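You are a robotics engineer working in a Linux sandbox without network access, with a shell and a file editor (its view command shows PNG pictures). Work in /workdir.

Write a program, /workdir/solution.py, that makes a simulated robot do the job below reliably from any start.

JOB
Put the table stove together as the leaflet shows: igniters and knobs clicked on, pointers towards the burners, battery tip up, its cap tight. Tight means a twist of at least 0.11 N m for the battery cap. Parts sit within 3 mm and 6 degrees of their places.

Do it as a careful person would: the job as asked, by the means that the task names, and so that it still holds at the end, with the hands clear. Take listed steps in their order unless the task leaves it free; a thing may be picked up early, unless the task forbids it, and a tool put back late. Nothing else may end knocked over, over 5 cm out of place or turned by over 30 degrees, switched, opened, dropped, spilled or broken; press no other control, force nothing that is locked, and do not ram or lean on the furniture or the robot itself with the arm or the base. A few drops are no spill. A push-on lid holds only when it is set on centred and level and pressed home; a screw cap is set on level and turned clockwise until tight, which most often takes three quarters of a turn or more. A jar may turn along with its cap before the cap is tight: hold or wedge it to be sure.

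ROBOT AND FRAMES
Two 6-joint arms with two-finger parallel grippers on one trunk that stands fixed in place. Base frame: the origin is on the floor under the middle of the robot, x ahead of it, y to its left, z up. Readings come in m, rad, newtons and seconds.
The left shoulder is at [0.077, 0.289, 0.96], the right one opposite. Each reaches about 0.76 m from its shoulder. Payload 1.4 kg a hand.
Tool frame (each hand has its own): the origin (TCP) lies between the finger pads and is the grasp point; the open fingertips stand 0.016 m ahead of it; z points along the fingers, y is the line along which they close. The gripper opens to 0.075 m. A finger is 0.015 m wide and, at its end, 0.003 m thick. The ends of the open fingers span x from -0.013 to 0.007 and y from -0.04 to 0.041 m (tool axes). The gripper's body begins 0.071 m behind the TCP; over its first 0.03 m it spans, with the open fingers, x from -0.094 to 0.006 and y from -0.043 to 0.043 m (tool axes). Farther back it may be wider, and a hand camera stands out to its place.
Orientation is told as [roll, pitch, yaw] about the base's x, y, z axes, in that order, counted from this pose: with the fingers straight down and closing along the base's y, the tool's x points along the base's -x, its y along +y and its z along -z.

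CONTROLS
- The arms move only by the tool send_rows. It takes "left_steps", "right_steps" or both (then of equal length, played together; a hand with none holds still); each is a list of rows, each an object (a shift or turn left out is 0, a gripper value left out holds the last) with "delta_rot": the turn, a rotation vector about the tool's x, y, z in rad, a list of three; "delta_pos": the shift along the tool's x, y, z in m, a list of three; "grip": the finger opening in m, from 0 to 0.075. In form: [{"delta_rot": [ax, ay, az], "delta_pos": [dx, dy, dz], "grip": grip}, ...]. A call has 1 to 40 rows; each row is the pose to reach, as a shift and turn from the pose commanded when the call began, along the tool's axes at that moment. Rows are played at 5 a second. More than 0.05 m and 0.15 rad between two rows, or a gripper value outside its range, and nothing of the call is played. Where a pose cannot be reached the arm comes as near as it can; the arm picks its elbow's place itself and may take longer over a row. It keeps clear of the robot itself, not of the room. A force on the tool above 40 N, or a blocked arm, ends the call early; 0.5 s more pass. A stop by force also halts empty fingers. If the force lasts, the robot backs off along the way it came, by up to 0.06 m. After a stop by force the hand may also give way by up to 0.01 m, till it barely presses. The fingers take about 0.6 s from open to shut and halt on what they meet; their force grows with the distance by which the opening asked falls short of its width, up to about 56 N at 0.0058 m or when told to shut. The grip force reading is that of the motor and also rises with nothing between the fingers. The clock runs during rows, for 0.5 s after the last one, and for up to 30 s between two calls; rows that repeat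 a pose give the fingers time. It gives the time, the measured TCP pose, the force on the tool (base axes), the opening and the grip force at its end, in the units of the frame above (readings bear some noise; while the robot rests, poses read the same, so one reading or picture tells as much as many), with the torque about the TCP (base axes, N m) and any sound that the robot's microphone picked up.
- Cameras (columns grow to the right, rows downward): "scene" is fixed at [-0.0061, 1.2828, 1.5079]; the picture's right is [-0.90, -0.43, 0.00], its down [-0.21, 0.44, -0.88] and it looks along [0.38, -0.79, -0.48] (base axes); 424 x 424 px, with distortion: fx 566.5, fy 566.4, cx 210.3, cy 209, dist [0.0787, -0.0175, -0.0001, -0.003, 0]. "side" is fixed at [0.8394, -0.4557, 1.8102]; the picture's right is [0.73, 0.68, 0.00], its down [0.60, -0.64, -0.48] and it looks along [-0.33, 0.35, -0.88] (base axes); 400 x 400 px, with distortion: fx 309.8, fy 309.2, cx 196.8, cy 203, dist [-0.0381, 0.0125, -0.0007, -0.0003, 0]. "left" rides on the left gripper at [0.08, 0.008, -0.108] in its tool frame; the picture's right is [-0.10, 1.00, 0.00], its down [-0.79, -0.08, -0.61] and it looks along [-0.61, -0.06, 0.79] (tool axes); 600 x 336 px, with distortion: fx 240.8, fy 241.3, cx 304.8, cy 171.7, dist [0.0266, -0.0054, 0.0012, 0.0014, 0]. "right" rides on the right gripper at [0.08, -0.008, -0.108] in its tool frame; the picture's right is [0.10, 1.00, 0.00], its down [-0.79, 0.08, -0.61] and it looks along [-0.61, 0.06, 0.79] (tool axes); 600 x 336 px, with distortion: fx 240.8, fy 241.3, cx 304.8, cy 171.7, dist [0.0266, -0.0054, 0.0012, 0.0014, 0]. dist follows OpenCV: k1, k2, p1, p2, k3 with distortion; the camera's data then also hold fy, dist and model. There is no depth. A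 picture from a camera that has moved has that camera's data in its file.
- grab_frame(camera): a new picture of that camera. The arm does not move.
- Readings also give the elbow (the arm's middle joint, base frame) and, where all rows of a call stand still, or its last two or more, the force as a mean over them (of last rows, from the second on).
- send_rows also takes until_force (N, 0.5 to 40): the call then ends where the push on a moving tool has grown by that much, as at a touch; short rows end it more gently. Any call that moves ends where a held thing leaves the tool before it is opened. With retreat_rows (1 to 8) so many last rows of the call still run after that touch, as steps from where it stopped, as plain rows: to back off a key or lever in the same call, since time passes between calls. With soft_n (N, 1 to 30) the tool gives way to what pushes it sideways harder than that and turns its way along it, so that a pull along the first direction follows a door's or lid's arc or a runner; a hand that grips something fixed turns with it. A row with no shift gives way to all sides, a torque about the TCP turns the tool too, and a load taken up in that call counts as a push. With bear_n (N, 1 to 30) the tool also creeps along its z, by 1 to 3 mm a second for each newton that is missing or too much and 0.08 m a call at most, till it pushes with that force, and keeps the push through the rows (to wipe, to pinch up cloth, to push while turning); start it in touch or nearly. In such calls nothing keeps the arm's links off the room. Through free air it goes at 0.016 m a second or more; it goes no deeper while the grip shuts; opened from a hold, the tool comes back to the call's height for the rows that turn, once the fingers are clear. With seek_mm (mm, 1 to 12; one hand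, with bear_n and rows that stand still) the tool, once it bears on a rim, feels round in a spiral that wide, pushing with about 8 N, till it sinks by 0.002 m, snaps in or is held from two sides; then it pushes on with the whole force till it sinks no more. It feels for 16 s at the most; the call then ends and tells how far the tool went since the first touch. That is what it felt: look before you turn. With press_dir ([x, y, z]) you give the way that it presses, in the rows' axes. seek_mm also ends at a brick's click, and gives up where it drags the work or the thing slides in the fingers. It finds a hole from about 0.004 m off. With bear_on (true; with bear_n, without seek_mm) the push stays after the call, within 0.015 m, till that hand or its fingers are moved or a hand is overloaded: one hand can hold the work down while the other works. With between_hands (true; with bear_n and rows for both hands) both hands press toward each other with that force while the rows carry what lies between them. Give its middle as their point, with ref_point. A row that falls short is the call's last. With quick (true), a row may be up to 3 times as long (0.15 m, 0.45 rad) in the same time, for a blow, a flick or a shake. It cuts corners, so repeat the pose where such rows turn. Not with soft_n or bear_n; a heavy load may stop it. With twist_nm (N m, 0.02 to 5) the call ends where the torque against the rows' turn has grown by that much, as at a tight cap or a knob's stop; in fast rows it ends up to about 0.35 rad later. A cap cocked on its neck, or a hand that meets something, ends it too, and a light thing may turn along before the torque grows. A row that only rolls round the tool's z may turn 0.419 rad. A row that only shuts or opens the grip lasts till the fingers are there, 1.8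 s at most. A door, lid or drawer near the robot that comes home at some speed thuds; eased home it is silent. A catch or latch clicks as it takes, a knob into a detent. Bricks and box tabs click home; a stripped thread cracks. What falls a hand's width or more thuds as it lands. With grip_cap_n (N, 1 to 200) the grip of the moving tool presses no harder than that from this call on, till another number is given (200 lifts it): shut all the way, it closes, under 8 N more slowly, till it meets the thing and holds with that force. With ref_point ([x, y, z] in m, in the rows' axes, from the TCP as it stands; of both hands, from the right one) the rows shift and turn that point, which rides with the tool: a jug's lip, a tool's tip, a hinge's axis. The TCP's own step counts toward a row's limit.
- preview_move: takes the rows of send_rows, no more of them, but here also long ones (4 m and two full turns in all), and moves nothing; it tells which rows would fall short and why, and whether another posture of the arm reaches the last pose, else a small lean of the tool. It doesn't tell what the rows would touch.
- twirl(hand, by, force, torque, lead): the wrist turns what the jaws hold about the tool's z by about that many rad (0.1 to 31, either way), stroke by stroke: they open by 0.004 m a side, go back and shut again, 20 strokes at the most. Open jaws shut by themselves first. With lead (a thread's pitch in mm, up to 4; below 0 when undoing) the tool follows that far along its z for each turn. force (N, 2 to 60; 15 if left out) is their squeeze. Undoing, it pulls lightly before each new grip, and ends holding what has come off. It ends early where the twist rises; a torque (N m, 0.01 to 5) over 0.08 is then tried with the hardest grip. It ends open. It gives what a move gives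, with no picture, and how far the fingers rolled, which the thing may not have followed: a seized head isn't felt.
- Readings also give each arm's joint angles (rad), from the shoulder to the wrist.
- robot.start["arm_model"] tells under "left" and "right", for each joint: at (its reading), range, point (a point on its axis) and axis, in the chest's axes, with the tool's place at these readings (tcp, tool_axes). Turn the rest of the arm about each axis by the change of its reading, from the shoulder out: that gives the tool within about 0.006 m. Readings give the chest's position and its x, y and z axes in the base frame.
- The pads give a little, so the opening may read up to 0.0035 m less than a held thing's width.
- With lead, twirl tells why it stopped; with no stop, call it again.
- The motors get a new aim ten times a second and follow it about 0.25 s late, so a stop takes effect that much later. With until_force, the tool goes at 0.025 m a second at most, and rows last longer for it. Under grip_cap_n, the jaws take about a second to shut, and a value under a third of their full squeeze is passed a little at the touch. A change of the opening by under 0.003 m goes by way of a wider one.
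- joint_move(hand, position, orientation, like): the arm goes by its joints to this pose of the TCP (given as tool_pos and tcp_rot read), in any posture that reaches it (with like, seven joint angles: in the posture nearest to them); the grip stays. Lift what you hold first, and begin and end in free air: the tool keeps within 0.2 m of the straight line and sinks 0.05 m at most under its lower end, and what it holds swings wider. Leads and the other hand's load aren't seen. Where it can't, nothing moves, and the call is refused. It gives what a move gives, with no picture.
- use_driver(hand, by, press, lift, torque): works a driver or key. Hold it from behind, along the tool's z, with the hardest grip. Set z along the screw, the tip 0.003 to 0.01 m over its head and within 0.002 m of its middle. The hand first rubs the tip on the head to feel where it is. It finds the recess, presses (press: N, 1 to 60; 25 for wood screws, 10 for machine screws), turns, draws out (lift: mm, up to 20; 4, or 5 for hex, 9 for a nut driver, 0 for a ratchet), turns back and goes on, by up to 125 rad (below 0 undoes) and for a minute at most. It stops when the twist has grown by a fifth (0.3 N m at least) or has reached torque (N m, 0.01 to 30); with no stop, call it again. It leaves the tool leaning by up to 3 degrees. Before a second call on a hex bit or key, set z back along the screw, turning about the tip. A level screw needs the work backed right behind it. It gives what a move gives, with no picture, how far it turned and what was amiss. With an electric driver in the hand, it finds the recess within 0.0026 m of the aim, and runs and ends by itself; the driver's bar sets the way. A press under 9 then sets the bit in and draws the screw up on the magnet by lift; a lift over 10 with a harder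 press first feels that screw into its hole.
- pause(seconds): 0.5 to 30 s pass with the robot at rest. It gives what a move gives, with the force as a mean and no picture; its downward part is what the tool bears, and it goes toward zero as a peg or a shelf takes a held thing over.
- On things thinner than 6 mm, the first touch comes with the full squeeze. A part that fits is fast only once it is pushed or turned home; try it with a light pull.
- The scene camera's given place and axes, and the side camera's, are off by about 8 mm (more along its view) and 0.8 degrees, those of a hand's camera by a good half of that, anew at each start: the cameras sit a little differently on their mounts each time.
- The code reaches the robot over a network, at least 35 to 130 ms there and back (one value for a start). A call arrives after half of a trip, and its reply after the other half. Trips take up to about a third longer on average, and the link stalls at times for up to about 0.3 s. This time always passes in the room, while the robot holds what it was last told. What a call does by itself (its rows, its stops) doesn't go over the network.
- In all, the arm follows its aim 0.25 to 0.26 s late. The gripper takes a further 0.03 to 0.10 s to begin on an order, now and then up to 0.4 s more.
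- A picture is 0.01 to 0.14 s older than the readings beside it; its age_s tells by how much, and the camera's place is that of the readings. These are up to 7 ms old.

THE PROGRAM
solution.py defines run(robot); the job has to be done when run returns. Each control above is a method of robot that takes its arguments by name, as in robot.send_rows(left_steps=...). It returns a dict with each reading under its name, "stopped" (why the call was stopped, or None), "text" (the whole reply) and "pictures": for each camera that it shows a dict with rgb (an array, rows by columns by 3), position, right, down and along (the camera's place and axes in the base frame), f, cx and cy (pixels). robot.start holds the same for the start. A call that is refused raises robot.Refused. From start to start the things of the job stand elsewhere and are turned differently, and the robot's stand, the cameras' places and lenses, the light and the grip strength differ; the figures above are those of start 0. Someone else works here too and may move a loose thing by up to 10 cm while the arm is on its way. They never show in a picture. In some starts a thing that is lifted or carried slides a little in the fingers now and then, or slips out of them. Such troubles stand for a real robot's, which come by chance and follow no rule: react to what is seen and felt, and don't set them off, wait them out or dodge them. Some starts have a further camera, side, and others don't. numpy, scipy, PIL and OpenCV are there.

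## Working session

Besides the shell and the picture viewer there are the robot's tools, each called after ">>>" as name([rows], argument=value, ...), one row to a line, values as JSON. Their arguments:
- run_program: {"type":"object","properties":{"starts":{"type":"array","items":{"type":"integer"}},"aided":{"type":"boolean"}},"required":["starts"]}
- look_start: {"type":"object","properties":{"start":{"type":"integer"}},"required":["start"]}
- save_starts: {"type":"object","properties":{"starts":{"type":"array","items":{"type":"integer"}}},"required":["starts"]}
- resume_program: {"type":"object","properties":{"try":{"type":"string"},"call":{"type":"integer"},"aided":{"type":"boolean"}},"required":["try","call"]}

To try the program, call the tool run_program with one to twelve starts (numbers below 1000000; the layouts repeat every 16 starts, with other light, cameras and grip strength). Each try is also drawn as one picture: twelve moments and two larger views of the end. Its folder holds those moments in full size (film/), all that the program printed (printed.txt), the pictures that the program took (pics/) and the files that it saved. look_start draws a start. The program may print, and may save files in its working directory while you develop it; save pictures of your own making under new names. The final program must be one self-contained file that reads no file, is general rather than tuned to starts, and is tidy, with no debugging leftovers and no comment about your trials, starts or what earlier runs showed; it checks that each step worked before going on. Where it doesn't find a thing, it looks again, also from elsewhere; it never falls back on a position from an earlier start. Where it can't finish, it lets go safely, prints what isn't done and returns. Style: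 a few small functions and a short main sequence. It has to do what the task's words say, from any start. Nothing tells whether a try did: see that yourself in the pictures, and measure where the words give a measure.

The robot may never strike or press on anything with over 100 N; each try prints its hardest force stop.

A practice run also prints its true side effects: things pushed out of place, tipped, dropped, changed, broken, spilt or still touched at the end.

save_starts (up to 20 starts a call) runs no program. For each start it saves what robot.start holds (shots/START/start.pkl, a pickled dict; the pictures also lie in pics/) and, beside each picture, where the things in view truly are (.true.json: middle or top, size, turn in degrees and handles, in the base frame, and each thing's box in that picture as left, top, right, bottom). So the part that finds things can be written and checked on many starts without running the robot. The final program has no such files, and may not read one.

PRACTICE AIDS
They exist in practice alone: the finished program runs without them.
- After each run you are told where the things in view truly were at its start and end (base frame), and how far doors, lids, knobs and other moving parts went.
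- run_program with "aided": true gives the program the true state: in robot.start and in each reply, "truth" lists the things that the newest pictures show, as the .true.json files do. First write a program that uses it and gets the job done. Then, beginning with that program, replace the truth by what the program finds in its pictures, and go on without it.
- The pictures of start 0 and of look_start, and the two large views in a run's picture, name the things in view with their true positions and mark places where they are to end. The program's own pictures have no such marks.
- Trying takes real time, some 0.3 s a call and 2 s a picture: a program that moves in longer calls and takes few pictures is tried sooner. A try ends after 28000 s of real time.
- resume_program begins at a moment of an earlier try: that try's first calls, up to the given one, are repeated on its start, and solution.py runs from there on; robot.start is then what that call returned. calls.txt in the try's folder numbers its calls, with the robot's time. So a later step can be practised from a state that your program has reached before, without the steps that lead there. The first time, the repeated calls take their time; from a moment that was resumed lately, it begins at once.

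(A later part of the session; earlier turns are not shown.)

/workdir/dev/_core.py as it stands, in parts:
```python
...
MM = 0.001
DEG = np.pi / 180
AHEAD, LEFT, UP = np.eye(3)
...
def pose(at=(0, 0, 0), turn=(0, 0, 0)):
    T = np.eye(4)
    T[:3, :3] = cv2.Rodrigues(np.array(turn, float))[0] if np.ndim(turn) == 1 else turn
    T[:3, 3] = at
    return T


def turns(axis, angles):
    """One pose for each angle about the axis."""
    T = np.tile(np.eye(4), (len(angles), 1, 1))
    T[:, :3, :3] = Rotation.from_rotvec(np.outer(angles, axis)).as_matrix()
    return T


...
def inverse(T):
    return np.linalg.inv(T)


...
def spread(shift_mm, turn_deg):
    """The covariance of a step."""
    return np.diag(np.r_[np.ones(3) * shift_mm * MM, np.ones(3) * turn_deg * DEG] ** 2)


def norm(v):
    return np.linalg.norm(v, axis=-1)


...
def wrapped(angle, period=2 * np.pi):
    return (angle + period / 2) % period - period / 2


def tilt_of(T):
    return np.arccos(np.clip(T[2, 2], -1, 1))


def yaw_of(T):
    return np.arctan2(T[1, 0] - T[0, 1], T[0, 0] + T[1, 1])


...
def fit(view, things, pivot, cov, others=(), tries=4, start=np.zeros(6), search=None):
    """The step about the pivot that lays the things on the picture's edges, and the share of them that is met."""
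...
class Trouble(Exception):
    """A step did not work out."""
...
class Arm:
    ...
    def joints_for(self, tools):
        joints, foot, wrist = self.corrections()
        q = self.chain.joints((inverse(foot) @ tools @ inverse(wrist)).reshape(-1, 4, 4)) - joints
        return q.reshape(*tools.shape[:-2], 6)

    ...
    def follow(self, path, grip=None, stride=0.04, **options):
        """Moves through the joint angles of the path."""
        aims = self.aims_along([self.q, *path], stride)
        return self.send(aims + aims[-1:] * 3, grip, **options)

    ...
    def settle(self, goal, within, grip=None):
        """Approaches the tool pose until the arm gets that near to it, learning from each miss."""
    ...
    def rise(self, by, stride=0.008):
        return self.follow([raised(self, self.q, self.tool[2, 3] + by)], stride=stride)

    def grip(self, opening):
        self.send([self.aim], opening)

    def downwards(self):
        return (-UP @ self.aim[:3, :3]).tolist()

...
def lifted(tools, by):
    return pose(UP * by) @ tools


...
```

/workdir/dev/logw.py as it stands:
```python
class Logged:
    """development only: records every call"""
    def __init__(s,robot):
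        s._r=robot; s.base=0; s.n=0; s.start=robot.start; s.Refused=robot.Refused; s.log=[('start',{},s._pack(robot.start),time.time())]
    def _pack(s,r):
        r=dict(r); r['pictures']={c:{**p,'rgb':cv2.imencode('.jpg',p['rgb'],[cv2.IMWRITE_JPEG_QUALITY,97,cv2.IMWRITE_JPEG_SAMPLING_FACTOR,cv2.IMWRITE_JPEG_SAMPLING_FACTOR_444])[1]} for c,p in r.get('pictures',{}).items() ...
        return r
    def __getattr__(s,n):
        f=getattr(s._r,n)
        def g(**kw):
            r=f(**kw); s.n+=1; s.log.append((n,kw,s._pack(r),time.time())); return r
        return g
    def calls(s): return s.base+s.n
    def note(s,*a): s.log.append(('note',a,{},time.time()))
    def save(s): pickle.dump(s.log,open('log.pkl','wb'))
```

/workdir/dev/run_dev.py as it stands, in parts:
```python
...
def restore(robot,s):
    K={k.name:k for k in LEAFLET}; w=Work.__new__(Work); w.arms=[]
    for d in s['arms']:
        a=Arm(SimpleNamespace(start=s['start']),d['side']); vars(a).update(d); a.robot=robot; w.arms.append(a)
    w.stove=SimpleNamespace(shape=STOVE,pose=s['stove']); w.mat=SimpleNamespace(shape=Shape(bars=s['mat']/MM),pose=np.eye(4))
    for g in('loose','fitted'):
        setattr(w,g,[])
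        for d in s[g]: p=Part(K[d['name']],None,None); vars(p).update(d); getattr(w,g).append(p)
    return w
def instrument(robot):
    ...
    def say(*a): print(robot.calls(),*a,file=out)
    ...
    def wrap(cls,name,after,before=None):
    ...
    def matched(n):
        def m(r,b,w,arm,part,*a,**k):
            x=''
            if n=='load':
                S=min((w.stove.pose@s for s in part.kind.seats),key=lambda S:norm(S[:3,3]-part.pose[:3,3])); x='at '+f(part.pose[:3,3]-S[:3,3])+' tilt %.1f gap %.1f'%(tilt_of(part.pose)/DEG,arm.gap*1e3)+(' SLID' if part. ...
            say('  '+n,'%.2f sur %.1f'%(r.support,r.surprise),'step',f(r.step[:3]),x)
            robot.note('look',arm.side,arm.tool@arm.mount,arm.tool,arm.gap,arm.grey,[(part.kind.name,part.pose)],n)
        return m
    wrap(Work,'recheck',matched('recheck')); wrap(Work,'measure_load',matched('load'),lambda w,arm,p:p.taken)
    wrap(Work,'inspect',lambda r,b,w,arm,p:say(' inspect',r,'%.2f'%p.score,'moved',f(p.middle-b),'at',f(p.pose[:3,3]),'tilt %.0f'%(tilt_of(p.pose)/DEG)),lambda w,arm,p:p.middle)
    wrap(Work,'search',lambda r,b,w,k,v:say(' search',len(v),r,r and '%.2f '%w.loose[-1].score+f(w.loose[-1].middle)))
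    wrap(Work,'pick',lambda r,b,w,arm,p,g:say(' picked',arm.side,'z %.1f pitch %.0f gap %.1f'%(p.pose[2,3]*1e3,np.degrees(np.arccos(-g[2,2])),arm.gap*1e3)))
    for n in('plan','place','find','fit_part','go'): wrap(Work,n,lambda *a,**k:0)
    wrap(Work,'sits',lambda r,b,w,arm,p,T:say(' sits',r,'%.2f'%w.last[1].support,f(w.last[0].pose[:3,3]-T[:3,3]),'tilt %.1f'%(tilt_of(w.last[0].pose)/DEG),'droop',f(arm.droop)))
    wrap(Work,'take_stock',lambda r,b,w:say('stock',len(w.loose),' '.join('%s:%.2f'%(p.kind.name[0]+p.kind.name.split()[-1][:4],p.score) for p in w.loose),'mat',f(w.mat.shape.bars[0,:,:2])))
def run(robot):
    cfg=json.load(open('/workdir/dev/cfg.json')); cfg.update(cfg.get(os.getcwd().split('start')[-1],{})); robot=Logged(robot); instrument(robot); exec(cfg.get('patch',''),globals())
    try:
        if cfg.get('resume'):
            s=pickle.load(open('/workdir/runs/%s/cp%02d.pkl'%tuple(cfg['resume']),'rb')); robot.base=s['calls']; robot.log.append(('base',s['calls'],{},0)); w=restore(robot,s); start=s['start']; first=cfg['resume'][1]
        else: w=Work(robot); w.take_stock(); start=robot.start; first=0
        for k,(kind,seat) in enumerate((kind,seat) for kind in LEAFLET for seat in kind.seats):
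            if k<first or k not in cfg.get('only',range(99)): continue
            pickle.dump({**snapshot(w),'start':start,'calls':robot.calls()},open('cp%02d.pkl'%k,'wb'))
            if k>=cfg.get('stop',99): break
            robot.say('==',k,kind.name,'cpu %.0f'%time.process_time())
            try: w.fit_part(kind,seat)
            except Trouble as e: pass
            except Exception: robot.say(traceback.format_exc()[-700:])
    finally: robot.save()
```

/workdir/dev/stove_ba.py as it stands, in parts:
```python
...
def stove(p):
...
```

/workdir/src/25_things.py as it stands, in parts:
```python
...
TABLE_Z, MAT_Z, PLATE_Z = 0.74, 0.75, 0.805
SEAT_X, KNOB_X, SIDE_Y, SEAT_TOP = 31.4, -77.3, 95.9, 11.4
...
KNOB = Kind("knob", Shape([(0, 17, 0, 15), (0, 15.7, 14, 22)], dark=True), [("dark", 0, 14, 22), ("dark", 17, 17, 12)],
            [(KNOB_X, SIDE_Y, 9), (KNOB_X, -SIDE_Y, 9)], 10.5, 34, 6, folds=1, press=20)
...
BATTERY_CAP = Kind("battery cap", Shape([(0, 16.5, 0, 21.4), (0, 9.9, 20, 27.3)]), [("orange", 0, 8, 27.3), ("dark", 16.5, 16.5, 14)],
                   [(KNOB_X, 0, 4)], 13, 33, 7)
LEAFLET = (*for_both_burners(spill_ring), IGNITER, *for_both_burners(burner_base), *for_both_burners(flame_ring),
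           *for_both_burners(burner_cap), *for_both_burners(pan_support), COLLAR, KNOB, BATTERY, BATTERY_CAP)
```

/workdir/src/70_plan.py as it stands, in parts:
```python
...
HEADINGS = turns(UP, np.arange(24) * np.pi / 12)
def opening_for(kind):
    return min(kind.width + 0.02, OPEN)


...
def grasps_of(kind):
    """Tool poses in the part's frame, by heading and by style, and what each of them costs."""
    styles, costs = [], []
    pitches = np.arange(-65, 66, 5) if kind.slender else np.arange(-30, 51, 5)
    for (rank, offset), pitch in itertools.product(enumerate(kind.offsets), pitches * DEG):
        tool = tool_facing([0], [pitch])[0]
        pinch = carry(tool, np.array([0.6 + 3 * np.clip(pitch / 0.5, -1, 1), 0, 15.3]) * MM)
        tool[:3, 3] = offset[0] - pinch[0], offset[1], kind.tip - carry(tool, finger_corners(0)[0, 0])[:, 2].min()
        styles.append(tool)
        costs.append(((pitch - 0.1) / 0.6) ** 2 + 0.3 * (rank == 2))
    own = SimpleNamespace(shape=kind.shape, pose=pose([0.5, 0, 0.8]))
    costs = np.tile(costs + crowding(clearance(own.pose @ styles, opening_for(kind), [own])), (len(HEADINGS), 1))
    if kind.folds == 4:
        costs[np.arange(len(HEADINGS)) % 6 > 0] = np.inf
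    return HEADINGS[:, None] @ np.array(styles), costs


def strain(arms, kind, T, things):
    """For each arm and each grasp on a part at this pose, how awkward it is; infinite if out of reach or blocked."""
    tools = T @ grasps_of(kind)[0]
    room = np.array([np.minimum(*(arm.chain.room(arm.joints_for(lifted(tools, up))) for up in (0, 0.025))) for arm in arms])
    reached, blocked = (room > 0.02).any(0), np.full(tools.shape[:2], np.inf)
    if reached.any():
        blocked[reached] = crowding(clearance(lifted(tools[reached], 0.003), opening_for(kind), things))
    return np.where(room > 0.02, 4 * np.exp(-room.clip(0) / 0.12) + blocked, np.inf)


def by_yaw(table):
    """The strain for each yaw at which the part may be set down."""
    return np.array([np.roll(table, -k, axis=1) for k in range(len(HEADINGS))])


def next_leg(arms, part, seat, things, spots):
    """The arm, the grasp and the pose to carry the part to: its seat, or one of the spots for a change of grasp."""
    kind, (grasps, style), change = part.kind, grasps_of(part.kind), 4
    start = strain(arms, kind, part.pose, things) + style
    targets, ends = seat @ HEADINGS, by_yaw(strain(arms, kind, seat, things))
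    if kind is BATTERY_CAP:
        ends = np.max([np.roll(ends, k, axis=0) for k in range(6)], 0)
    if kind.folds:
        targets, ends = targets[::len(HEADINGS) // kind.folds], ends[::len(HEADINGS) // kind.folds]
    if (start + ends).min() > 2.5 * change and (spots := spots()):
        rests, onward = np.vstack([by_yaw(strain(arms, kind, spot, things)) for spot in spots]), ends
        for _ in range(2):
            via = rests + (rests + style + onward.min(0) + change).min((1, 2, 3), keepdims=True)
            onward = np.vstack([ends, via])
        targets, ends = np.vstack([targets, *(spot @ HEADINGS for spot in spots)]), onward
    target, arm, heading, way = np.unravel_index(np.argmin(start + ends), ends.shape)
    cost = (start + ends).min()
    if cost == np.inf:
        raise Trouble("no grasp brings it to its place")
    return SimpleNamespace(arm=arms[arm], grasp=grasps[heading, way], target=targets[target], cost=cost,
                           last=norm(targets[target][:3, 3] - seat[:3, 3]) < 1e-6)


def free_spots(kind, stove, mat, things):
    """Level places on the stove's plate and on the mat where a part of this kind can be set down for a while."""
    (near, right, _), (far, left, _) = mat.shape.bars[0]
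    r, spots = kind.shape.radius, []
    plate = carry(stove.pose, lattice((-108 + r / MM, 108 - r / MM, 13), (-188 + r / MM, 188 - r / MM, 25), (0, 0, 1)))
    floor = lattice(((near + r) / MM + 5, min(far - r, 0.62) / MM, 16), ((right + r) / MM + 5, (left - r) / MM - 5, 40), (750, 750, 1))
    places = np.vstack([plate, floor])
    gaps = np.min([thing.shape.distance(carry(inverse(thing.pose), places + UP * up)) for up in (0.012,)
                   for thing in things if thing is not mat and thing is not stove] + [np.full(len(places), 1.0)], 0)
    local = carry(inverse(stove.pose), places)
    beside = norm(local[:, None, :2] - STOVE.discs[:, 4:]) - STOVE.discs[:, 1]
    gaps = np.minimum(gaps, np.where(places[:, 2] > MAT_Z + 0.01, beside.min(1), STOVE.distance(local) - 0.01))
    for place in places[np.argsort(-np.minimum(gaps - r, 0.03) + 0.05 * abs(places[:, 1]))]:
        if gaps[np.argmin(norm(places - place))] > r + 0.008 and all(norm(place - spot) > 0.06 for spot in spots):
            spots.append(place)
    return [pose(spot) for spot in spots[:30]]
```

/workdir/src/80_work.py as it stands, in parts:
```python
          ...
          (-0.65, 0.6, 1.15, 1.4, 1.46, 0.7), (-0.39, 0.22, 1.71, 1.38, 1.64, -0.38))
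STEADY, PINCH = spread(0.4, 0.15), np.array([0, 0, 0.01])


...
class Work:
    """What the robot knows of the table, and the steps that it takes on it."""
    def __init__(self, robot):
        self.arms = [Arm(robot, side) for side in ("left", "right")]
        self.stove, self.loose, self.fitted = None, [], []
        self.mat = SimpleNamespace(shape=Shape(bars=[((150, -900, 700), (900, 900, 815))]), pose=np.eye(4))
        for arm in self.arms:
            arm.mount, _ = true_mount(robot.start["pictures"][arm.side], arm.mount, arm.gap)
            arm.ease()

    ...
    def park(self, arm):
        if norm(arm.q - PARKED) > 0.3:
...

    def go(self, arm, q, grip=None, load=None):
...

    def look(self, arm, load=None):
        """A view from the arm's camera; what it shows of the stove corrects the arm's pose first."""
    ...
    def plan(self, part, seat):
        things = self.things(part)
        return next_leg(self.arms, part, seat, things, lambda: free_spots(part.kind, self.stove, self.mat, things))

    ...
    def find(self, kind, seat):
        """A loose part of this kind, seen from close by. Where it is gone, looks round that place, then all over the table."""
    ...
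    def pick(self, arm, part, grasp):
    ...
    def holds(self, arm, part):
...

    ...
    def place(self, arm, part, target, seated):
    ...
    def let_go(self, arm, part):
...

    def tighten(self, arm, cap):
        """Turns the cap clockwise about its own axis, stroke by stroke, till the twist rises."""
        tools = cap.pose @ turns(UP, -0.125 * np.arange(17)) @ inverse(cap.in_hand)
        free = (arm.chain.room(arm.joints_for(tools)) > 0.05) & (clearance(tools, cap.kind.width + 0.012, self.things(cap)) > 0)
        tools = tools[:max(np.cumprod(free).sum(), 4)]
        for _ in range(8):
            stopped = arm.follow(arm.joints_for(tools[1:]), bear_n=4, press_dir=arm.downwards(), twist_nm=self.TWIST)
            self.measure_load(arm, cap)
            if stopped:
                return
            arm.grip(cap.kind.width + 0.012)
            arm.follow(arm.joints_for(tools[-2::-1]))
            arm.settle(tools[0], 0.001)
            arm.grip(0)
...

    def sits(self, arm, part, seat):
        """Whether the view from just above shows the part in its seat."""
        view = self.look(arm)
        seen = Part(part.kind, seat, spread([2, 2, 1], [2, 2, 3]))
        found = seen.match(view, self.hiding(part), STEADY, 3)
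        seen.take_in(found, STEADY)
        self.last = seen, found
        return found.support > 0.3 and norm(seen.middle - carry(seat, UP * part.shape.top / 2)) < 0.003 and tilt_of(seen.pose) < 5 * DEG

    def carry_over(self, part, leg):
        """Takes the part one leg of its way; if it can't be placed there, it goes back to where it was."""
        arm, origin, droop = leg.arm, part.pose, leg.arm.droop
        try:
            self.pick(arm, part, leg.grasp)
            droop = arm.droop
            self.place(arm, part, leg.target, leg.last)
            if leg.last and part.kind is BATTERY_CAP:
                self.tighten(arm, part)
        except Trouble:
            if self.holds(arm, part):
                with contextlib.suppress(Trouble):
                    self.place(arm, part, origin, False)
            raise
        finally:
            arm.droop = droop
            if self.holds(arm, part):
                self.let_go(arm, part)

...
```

```bash
cd /workdir
python - <<'E'
p='src/25_things.py'; s=open(p).read()
s=s.replace("[(KNOB_X, 0, 4)], 13, 33, 7)","[(KNOB_X, 0, 6)], 8, 33, 7)\nTHREAD = 6 * MM")
open(p,'w').write(s)

p='src/70_plan.py'; s=open(p).read()
s=s.replace("""    if kind is BATTERY_CAP:
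        ends = np.max([np.roll(ends, k, axis=0) for k in range(6)], 0)
""","")
s=s.replace("""def next_leg(arms, part, seat, things, spots):
    \"\"\"The arm, the grasp and the pose to carry the part to: its seat, or one of the spots for a change of grasp.\"\"\"
    kind, (grasps, style), change = part.kind, grasps_of(part.kind), 4
    start = strain(arms, kind, part.pose, things) + style
""","""def next_leg(arms, part, seat, things, spots, failures):
    \"\"\"The arm, the grasp and the pose to carry the part to: its seat, or one of the spots for a change of grasp.

    The more often it has failed, the more the choice is varied.
    \"\"\"
    kind, (grasps, style), change = part.kind, grasps_of(part.kind), 4
    start = strain(arms, kind, part.pose, things) + style
    start += min(failures, 3) * np.random.default_rng(failures).random((len(arms), len(HEADINGS), 1))
""")
s=s.replace("""def free_spots(""","""def rest_for(arm, part, things, spots):
    \"\"\"The best of the spots, turned as it suits, for the arm to set down the part that it holds; or None.\"\"\"
    targets = np.array([spot @ heading for spot in spots for heading in HEADINGS]).reshape(-1, 4, 4)
    costs = awkwardness([arm], part.kind, targets @ inverse(part.in_hand), things)[0] + 10 * norm((targets - part.pose)[:, :3, 3])
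    return targets[np.argmin(costs)] if np.isfinite(costs).any() else None


def stroke_for(arms, cap, things):
    \"\"\"The arm, the first grasp and the angle of a long and easy clockwise stroke on the cap.\"\"\"
    grasps, style = grasps_of(cap.kind)
    table = strain(arms, cap.kind, cap.pose, things) + style
    costs = np.maximum.accumulate([np.roll(table, k, axis=1) for k in range(10)])[1:]
    costs += 24 / np.arange(1, 10)[:, None, None, None]
    if costs.min() == np.inf:
        raise Trouble("no grasp can turn it")
    steps, arm, heading, way = np.unravel_index(np.argmin(costs), costs.shape)
    return arms[arm], grasps[heading, way], (steps + 1) * 2 * np.pi / len(HEADINGS)


def free_spots(""")
s=s.replace("""def strain(arms, kind, T, things):
    \"\"\"For each arm and each grasp on a part at this pose, how awkward it is; infinite if out of reach or blocked.\"\"\"
    tools = T @ grasps_of(kind)[0]
    room =""","""def awkwardness(arms, kind, tools, things):
    \"\"\"For each arm and each tool pose round a part of this kind, a cost; infinite if out of reach or blocked.\"\"\"
    room =""")
s=s.replace("np.full(tools.shape[:2], np.inf)","np.full(tools.shape[:-2], np.inf)")
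s=s.replace("""def by_yaw(""","""def strain(arms, kind, T, things):
    return awkwardness(arms, kind, T @ grasps_of(kind)[0], things)


def by_yaw(""")
s=s.replace("""        costs.append(((pitch - 0.1) / 0.6) ** 2 + 0.3 * (rank == 2))""","""        costs.append(((pitch - 0.1) / (0.35 if kind is KNOB else 0.6)) ** 2 + 0.3 * (rank == 2))""")
open(p,'w').write(s)

p='src/80_work.py'; s=open(p).read()
s=s.replace("self.stove, self.loose, self.fitted = None, [], []","self.stove, self.loose, self.fitted, self.failures = None, [], [], 0")
s=s.replace("""        return next_leg(self.arms, part, seat, things, lambda: free_spots(part.kind, self.stove, self.mat, things))""",
"""        return next_leg(self.arms, part, seat, things, lambda: free_spots(part.kind, self.stove, self.mat, things), self.failures)""")
a=s.index("    def tighten(self"); b=s.index("    def sits(self")
s=s[:a]+s[b:]
a=s.index("    def carry_over(self")
s=s[:a]+'''    def set_aside(self, arm, part, origin):
        things = self.things(part)
        rest = rest_for(arm, part, things, free_spots(part.kind, self.stove, self.mat, things))
        with contextlib.suppress(Trouble):
            self.place(arm, part, origin if rest is None else rest, False)

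    def carry_over(self, part, leg):
        """Takes the part one leg of its way; if it can't be placed there, it is set aside."""
        arm, origin, droop = leg.arm, part.pose, leg.arm.droop
        try:
            self.pick(arm, part, leg.grasp)
            droop = arm.droop
            self.place(arm, part, leg.target, leg.last)
        except Trouble:
            if self.holds(arm, part):
                self.set_aside(arm, part, origin)
            raise
        finally:
            arm.droop = droop
            if self.holds(arm, part):
                self.let_go(arm, part)

    def fit_part(self, kind, seat):
        seat, self.failures = self.stove.pose @ seat, 0
        for _ in range(TRIES):
            try:
                part = self.find(kind, seat)
                leg = self.plan(part, seat)
                self.carry_over(part, leg)
                if not leg.last:
                    continue
                if not kind.press and not self.sits(leg.arm, part, leg.target):
                    raise Trouble("it does not sit right")
                part.pose = leg.target
                self.loose.remove(part)
                self.fitted.append(part)
                return
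            except Trouble as trouble:
                self.failures += 1
                if self.failures == TRIES - 2:
                    raise trouble
        raise Trouble("it could not be brought to its place")

    def thread_left(self, arm, cap):
        """Measures how high the cap still stands over the plate."""
        found = fit(self.look(arm), [cap], cap.middle, spread([0.3, 0.3, 2], 1), tries=6)
        if found.support > 0.4:
            cap.pose = lifted(cap.pose, found.step[2])
        return cap.pose[2, 3] - PLATE_Z

    def tighten(self):
        """Turns the battery cap clockwise, stroke by stroke, till it is down and has stopped the hand twice running."""
        cap, stops = self.fitted[-1], 0
        arm, grasp, angle = stroke_for(self.arms, cap, self.things(cap))
        self.go(arm, arm.joints_for(lifted(cap.pose @ grasp, 0.04)), opening_for(cap.kind))
        for _ in range(int(2.5 * THREAD / PITCH * 2 * np.pi / angle)):
            nearly = self.thread_left(arm, cap) < 0.0012
            tools = cap.pose @ turns(UP, -np.linspace(0, angle, int(angle / (0.06 if nearly else 0.125)) + 2)) @ grasp
            arm.settle(tools[0], 0.001, cap.kind.width + 0.012)
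            arm.grip(0)
            stopped = arm.follow(arm.joints_for(tools[1:]), bear_n=4, press_dir=arm.downwards(), twist_nm=TWIST)
            arm.grip(cap.kind.width + 0.012)
            stops = stops + 1 if stopped and nearly else 0
            if stops == 2:
                break
            back = arm.joints_for(tools[::-1])
            arm.follow(back[np.argmin(norm(back - arm.q)):][::-2][::-1])
        arm.rise(0.04)
        if stops < 2:
            raise Trouble("it did not get tight")

    def withdraw(self):
        for arm in self.arms:
            self.park(arm)
'''
s=s.replace("STEADY, PINCH = spread(0.4, 0.15), np.array([0, 0, 0.01])","STEADY, PINCH = spread(0.4, 0.15), np.array([0, 0, 0.01])\nTRIES, TWIST = 7, 0.25")
s=s.replace("        self.last = seen, found\n","")
open(p,'w').write(s)
p='src/25_things.py'; s=open(p).read()
s=s.replace("THREAD = 6 * MM","THREAD, PITCH = 6 * MM, 2 * MM")
open(p,'w').write(s)

p='dev/run_dev.py'; s=open(p).read()
s=s.replace("""    wrap(Work,'sits',lambda r,b,w,arm,p,T:say(' sits',r,'%.2f'%w.last[1].support,f(w.last[0].pose[:3,3]-T[:3,3]),'tilt %.1f'%(tilt_of(w.last[0].pose)/DEG),'droop',f(arm.droop)))""",
"""    wrap(Part,'take_in',lambda r,b,p,found,slack:setattr(robot,'last',(p,found)))
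    wrap(Work,'sits',lambda r,b,w,arm,p,T:say(' sits',r,'%.2f'%robot.last[1].support,f(robot.last[0].pose[:3,3]-T[:3,3]),'tilt %.1f'%(tilt_of(robot.last[0].pose)/DEG),'yaw %.1f'%(wrapped(yaw_of(robot.last[0].pose)-yaw_of(T))/DEG)))
    wrap(Work,'thread_left',lambda r,b,w,arm,p:say('  thread',f(r),arm.side))
    wrap(Work,'plan',lambda r,b,w,p,T:say('  plan',r.arm.side,'%.1f'%r.cost,r.last))""")
s=s.replace("for n in('plan','place','find','fit_part','go')","for n in('place','find','fit_part','go','tighten')")
s=s.replace("+(' SLID' if part.taken is not b else '')","+(' SLID' if part.taken is not b else '')+('' if arm.sure else ' UNSURE')")
s=s.replace("w=Work.__new__(Work); w.arms=[]","w=Work.__new__(Work); w.arms=[]; w.failures=0")
s=s.replace("enumerate((kind,seat) for kind in LEAFLET for seat in kind.seats):","enumerate([(kind,seat) for kind in LEAFLET for seat in kind.seats]+[(BATTERY_CAP,None)]):")
s=s.replace("            try: w.fit_part(kind,seat)\n            except Trouble as e: pass","            try: w.fit_part(kind,seat) if k<18 else w.fitted[-1].kind is BATTERY_CAP and w.tighten()\n            except Trouble as e: robot.say('FAILED',k,e)")
s=s.replace("    finally: robot.save()","        w.withdraw(); robot.say('END cpu %.0f'%time.process_time())\n    finally: robot.save()")
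open(p,'w').write(s)
E
echo '{}' > dev/cfg.json; cat dev/fake.py dev/plan_test.py; python dev/build.py dev/logw.py dev/run_dev.py; df -h /workdir | tail -1; du -sh runs
```

```text
from dv import *
class Fake:
    class Refused(Exception): pass
    def __init__(s,n):
        s.start=pickle.load(open(f'/workdir/shots/{n}/start.pkl','rb')); s.r=dict(s.start); s.T={}; s.M={}; s.t=0
        for side in ('left','right'):
            s.T[side]=pose(s.r[side+'_tool_pos'],Rotation.from_euler('xyz',s.r[side+'_tcp_rot']).as_matrix())@FINGERS_DOWN; s.M[side]=inverse(s.T[side])@camera_pose(s.r['pictures'][side])
    def send_rows(s,**kw):
        for side in s.T:
            rows=kw.get(side+'_steps')
            if rows:
                s.t+=0.2*len(rows)+0.6; T=s.T[side]=s.T[side]@pose(rows[-1]['delta_pos'],rows[-1]['delta_rot']); s.r[side+'_tool_pos']=T[:3,3]; s.r[side+'_tcp_rot']=Rotation.from_matrix((T@FINGERS_DOWN)[:3,:3]).as_euler('xyz')
                print(side,len(rows),T[:3,3],np.degrees(s.r[side+'_tcp_rot']).round())
        return {**s.r,'stopped':None,'text':'','pictures':{}}
    def grab_frame(s,camera):
        C=s.T[camera]@s.M[camera]; return {'pictures':{camera:{**s.start['pictures'][camera],'position':C[:3,3],'right':C[:3,0],'down':C[:3,1],'along':C[:3,2]}}}
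if __name__=='__main__':
    g={}; exec(open('/workdir/solution.py').read(),g); os.chdir('/tmp'); g['stove_sighting']=lambda v,o=():pose([0.5,0,0.806]); f=Fake(0); g['run'](f); print(f.t)
from det import *
def Sim(n):
    st=pickle.load(open(f'/workdir/shots/{n}/start.pkl','rb')); return [Arm(SimpleNamespace(start=st),s) for s in ('left','right')]
K={k.name:k for k in LEAFLET}
for n in map(int,sys.argv[1:]):
    arms=Sim(n); tr=truth(n); b=[t for t in tr if t['name']=='table stove body'][0]
    stove=Th(STOVE,pose([*b['centre'][:2],PLATE_Z],UP*(b['yaw']+90)*DEG)@pose([-0.009,0,0])); parts=[]
    if n<12: V,s2=prepared(16+n); mat=mat_under(s2,V); mat.shape=Shape(bars=[(mat.shape.bars[0]+np.r_[stove.pose[:2,3]-s2.pose[:2,3],0])/MM])
    else: mat=Th(Shape(bars=[((270,-550,740),(720,500,750))]),np.eye(4))
    for t in tr:
        if t is b: continue
        k=K[names(t['name'])]; R=pose(turn=UP*(t['yaw']+(45 if k.folds==4 else 0))*DEG)
        if t['tilt']>60: R=R@pose(turn=LEFT*np.pi/2)
        parts.append(Part(k,pose(t['centre'])@R@pose(-UP*k.shape.top/2),spread(1,1)))
    out=[]; t0=time.time()
    for k in LEAFLET:
        for seat in k.seats:
            c=[p for p in parts if p.kind is k and not hasattr(p,'done')]; S=stove.pose@seat
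            if not c: p=Part(k,S,spread(1,1)); p.done=1; parts.append(p); continue
            p=min(c,key=lambda p:norm(p.middle-S[:3,3])); things=[stove,mat]+[x for x in parts if x is not p]; txt=k.name[0]+k.name.split()[-1][:4]+':'
            try:
                for _ in range(4):
                    leg=next_leg(arms,p,S,things,lambda:free_spots(k,stove,mat,things)); p.pose=leg.target
                    txt+='%s%d(%.0f)'%(leg.arm.side[0].upper(),round(np.degrees(np.arccos(-leg.grasp[2,2]))),leg.cost)
                    if leg.last: break
            except Trouble: txt+='XXX'
            p.pose=S; p.done=1; out.append(txt)
    print(n,mat.shape.bars[0,:,:2].ravel(),round(time.time()-t0),*out)
/dev/vda        252G  2.4G   79G   3% /
849M	runs
```

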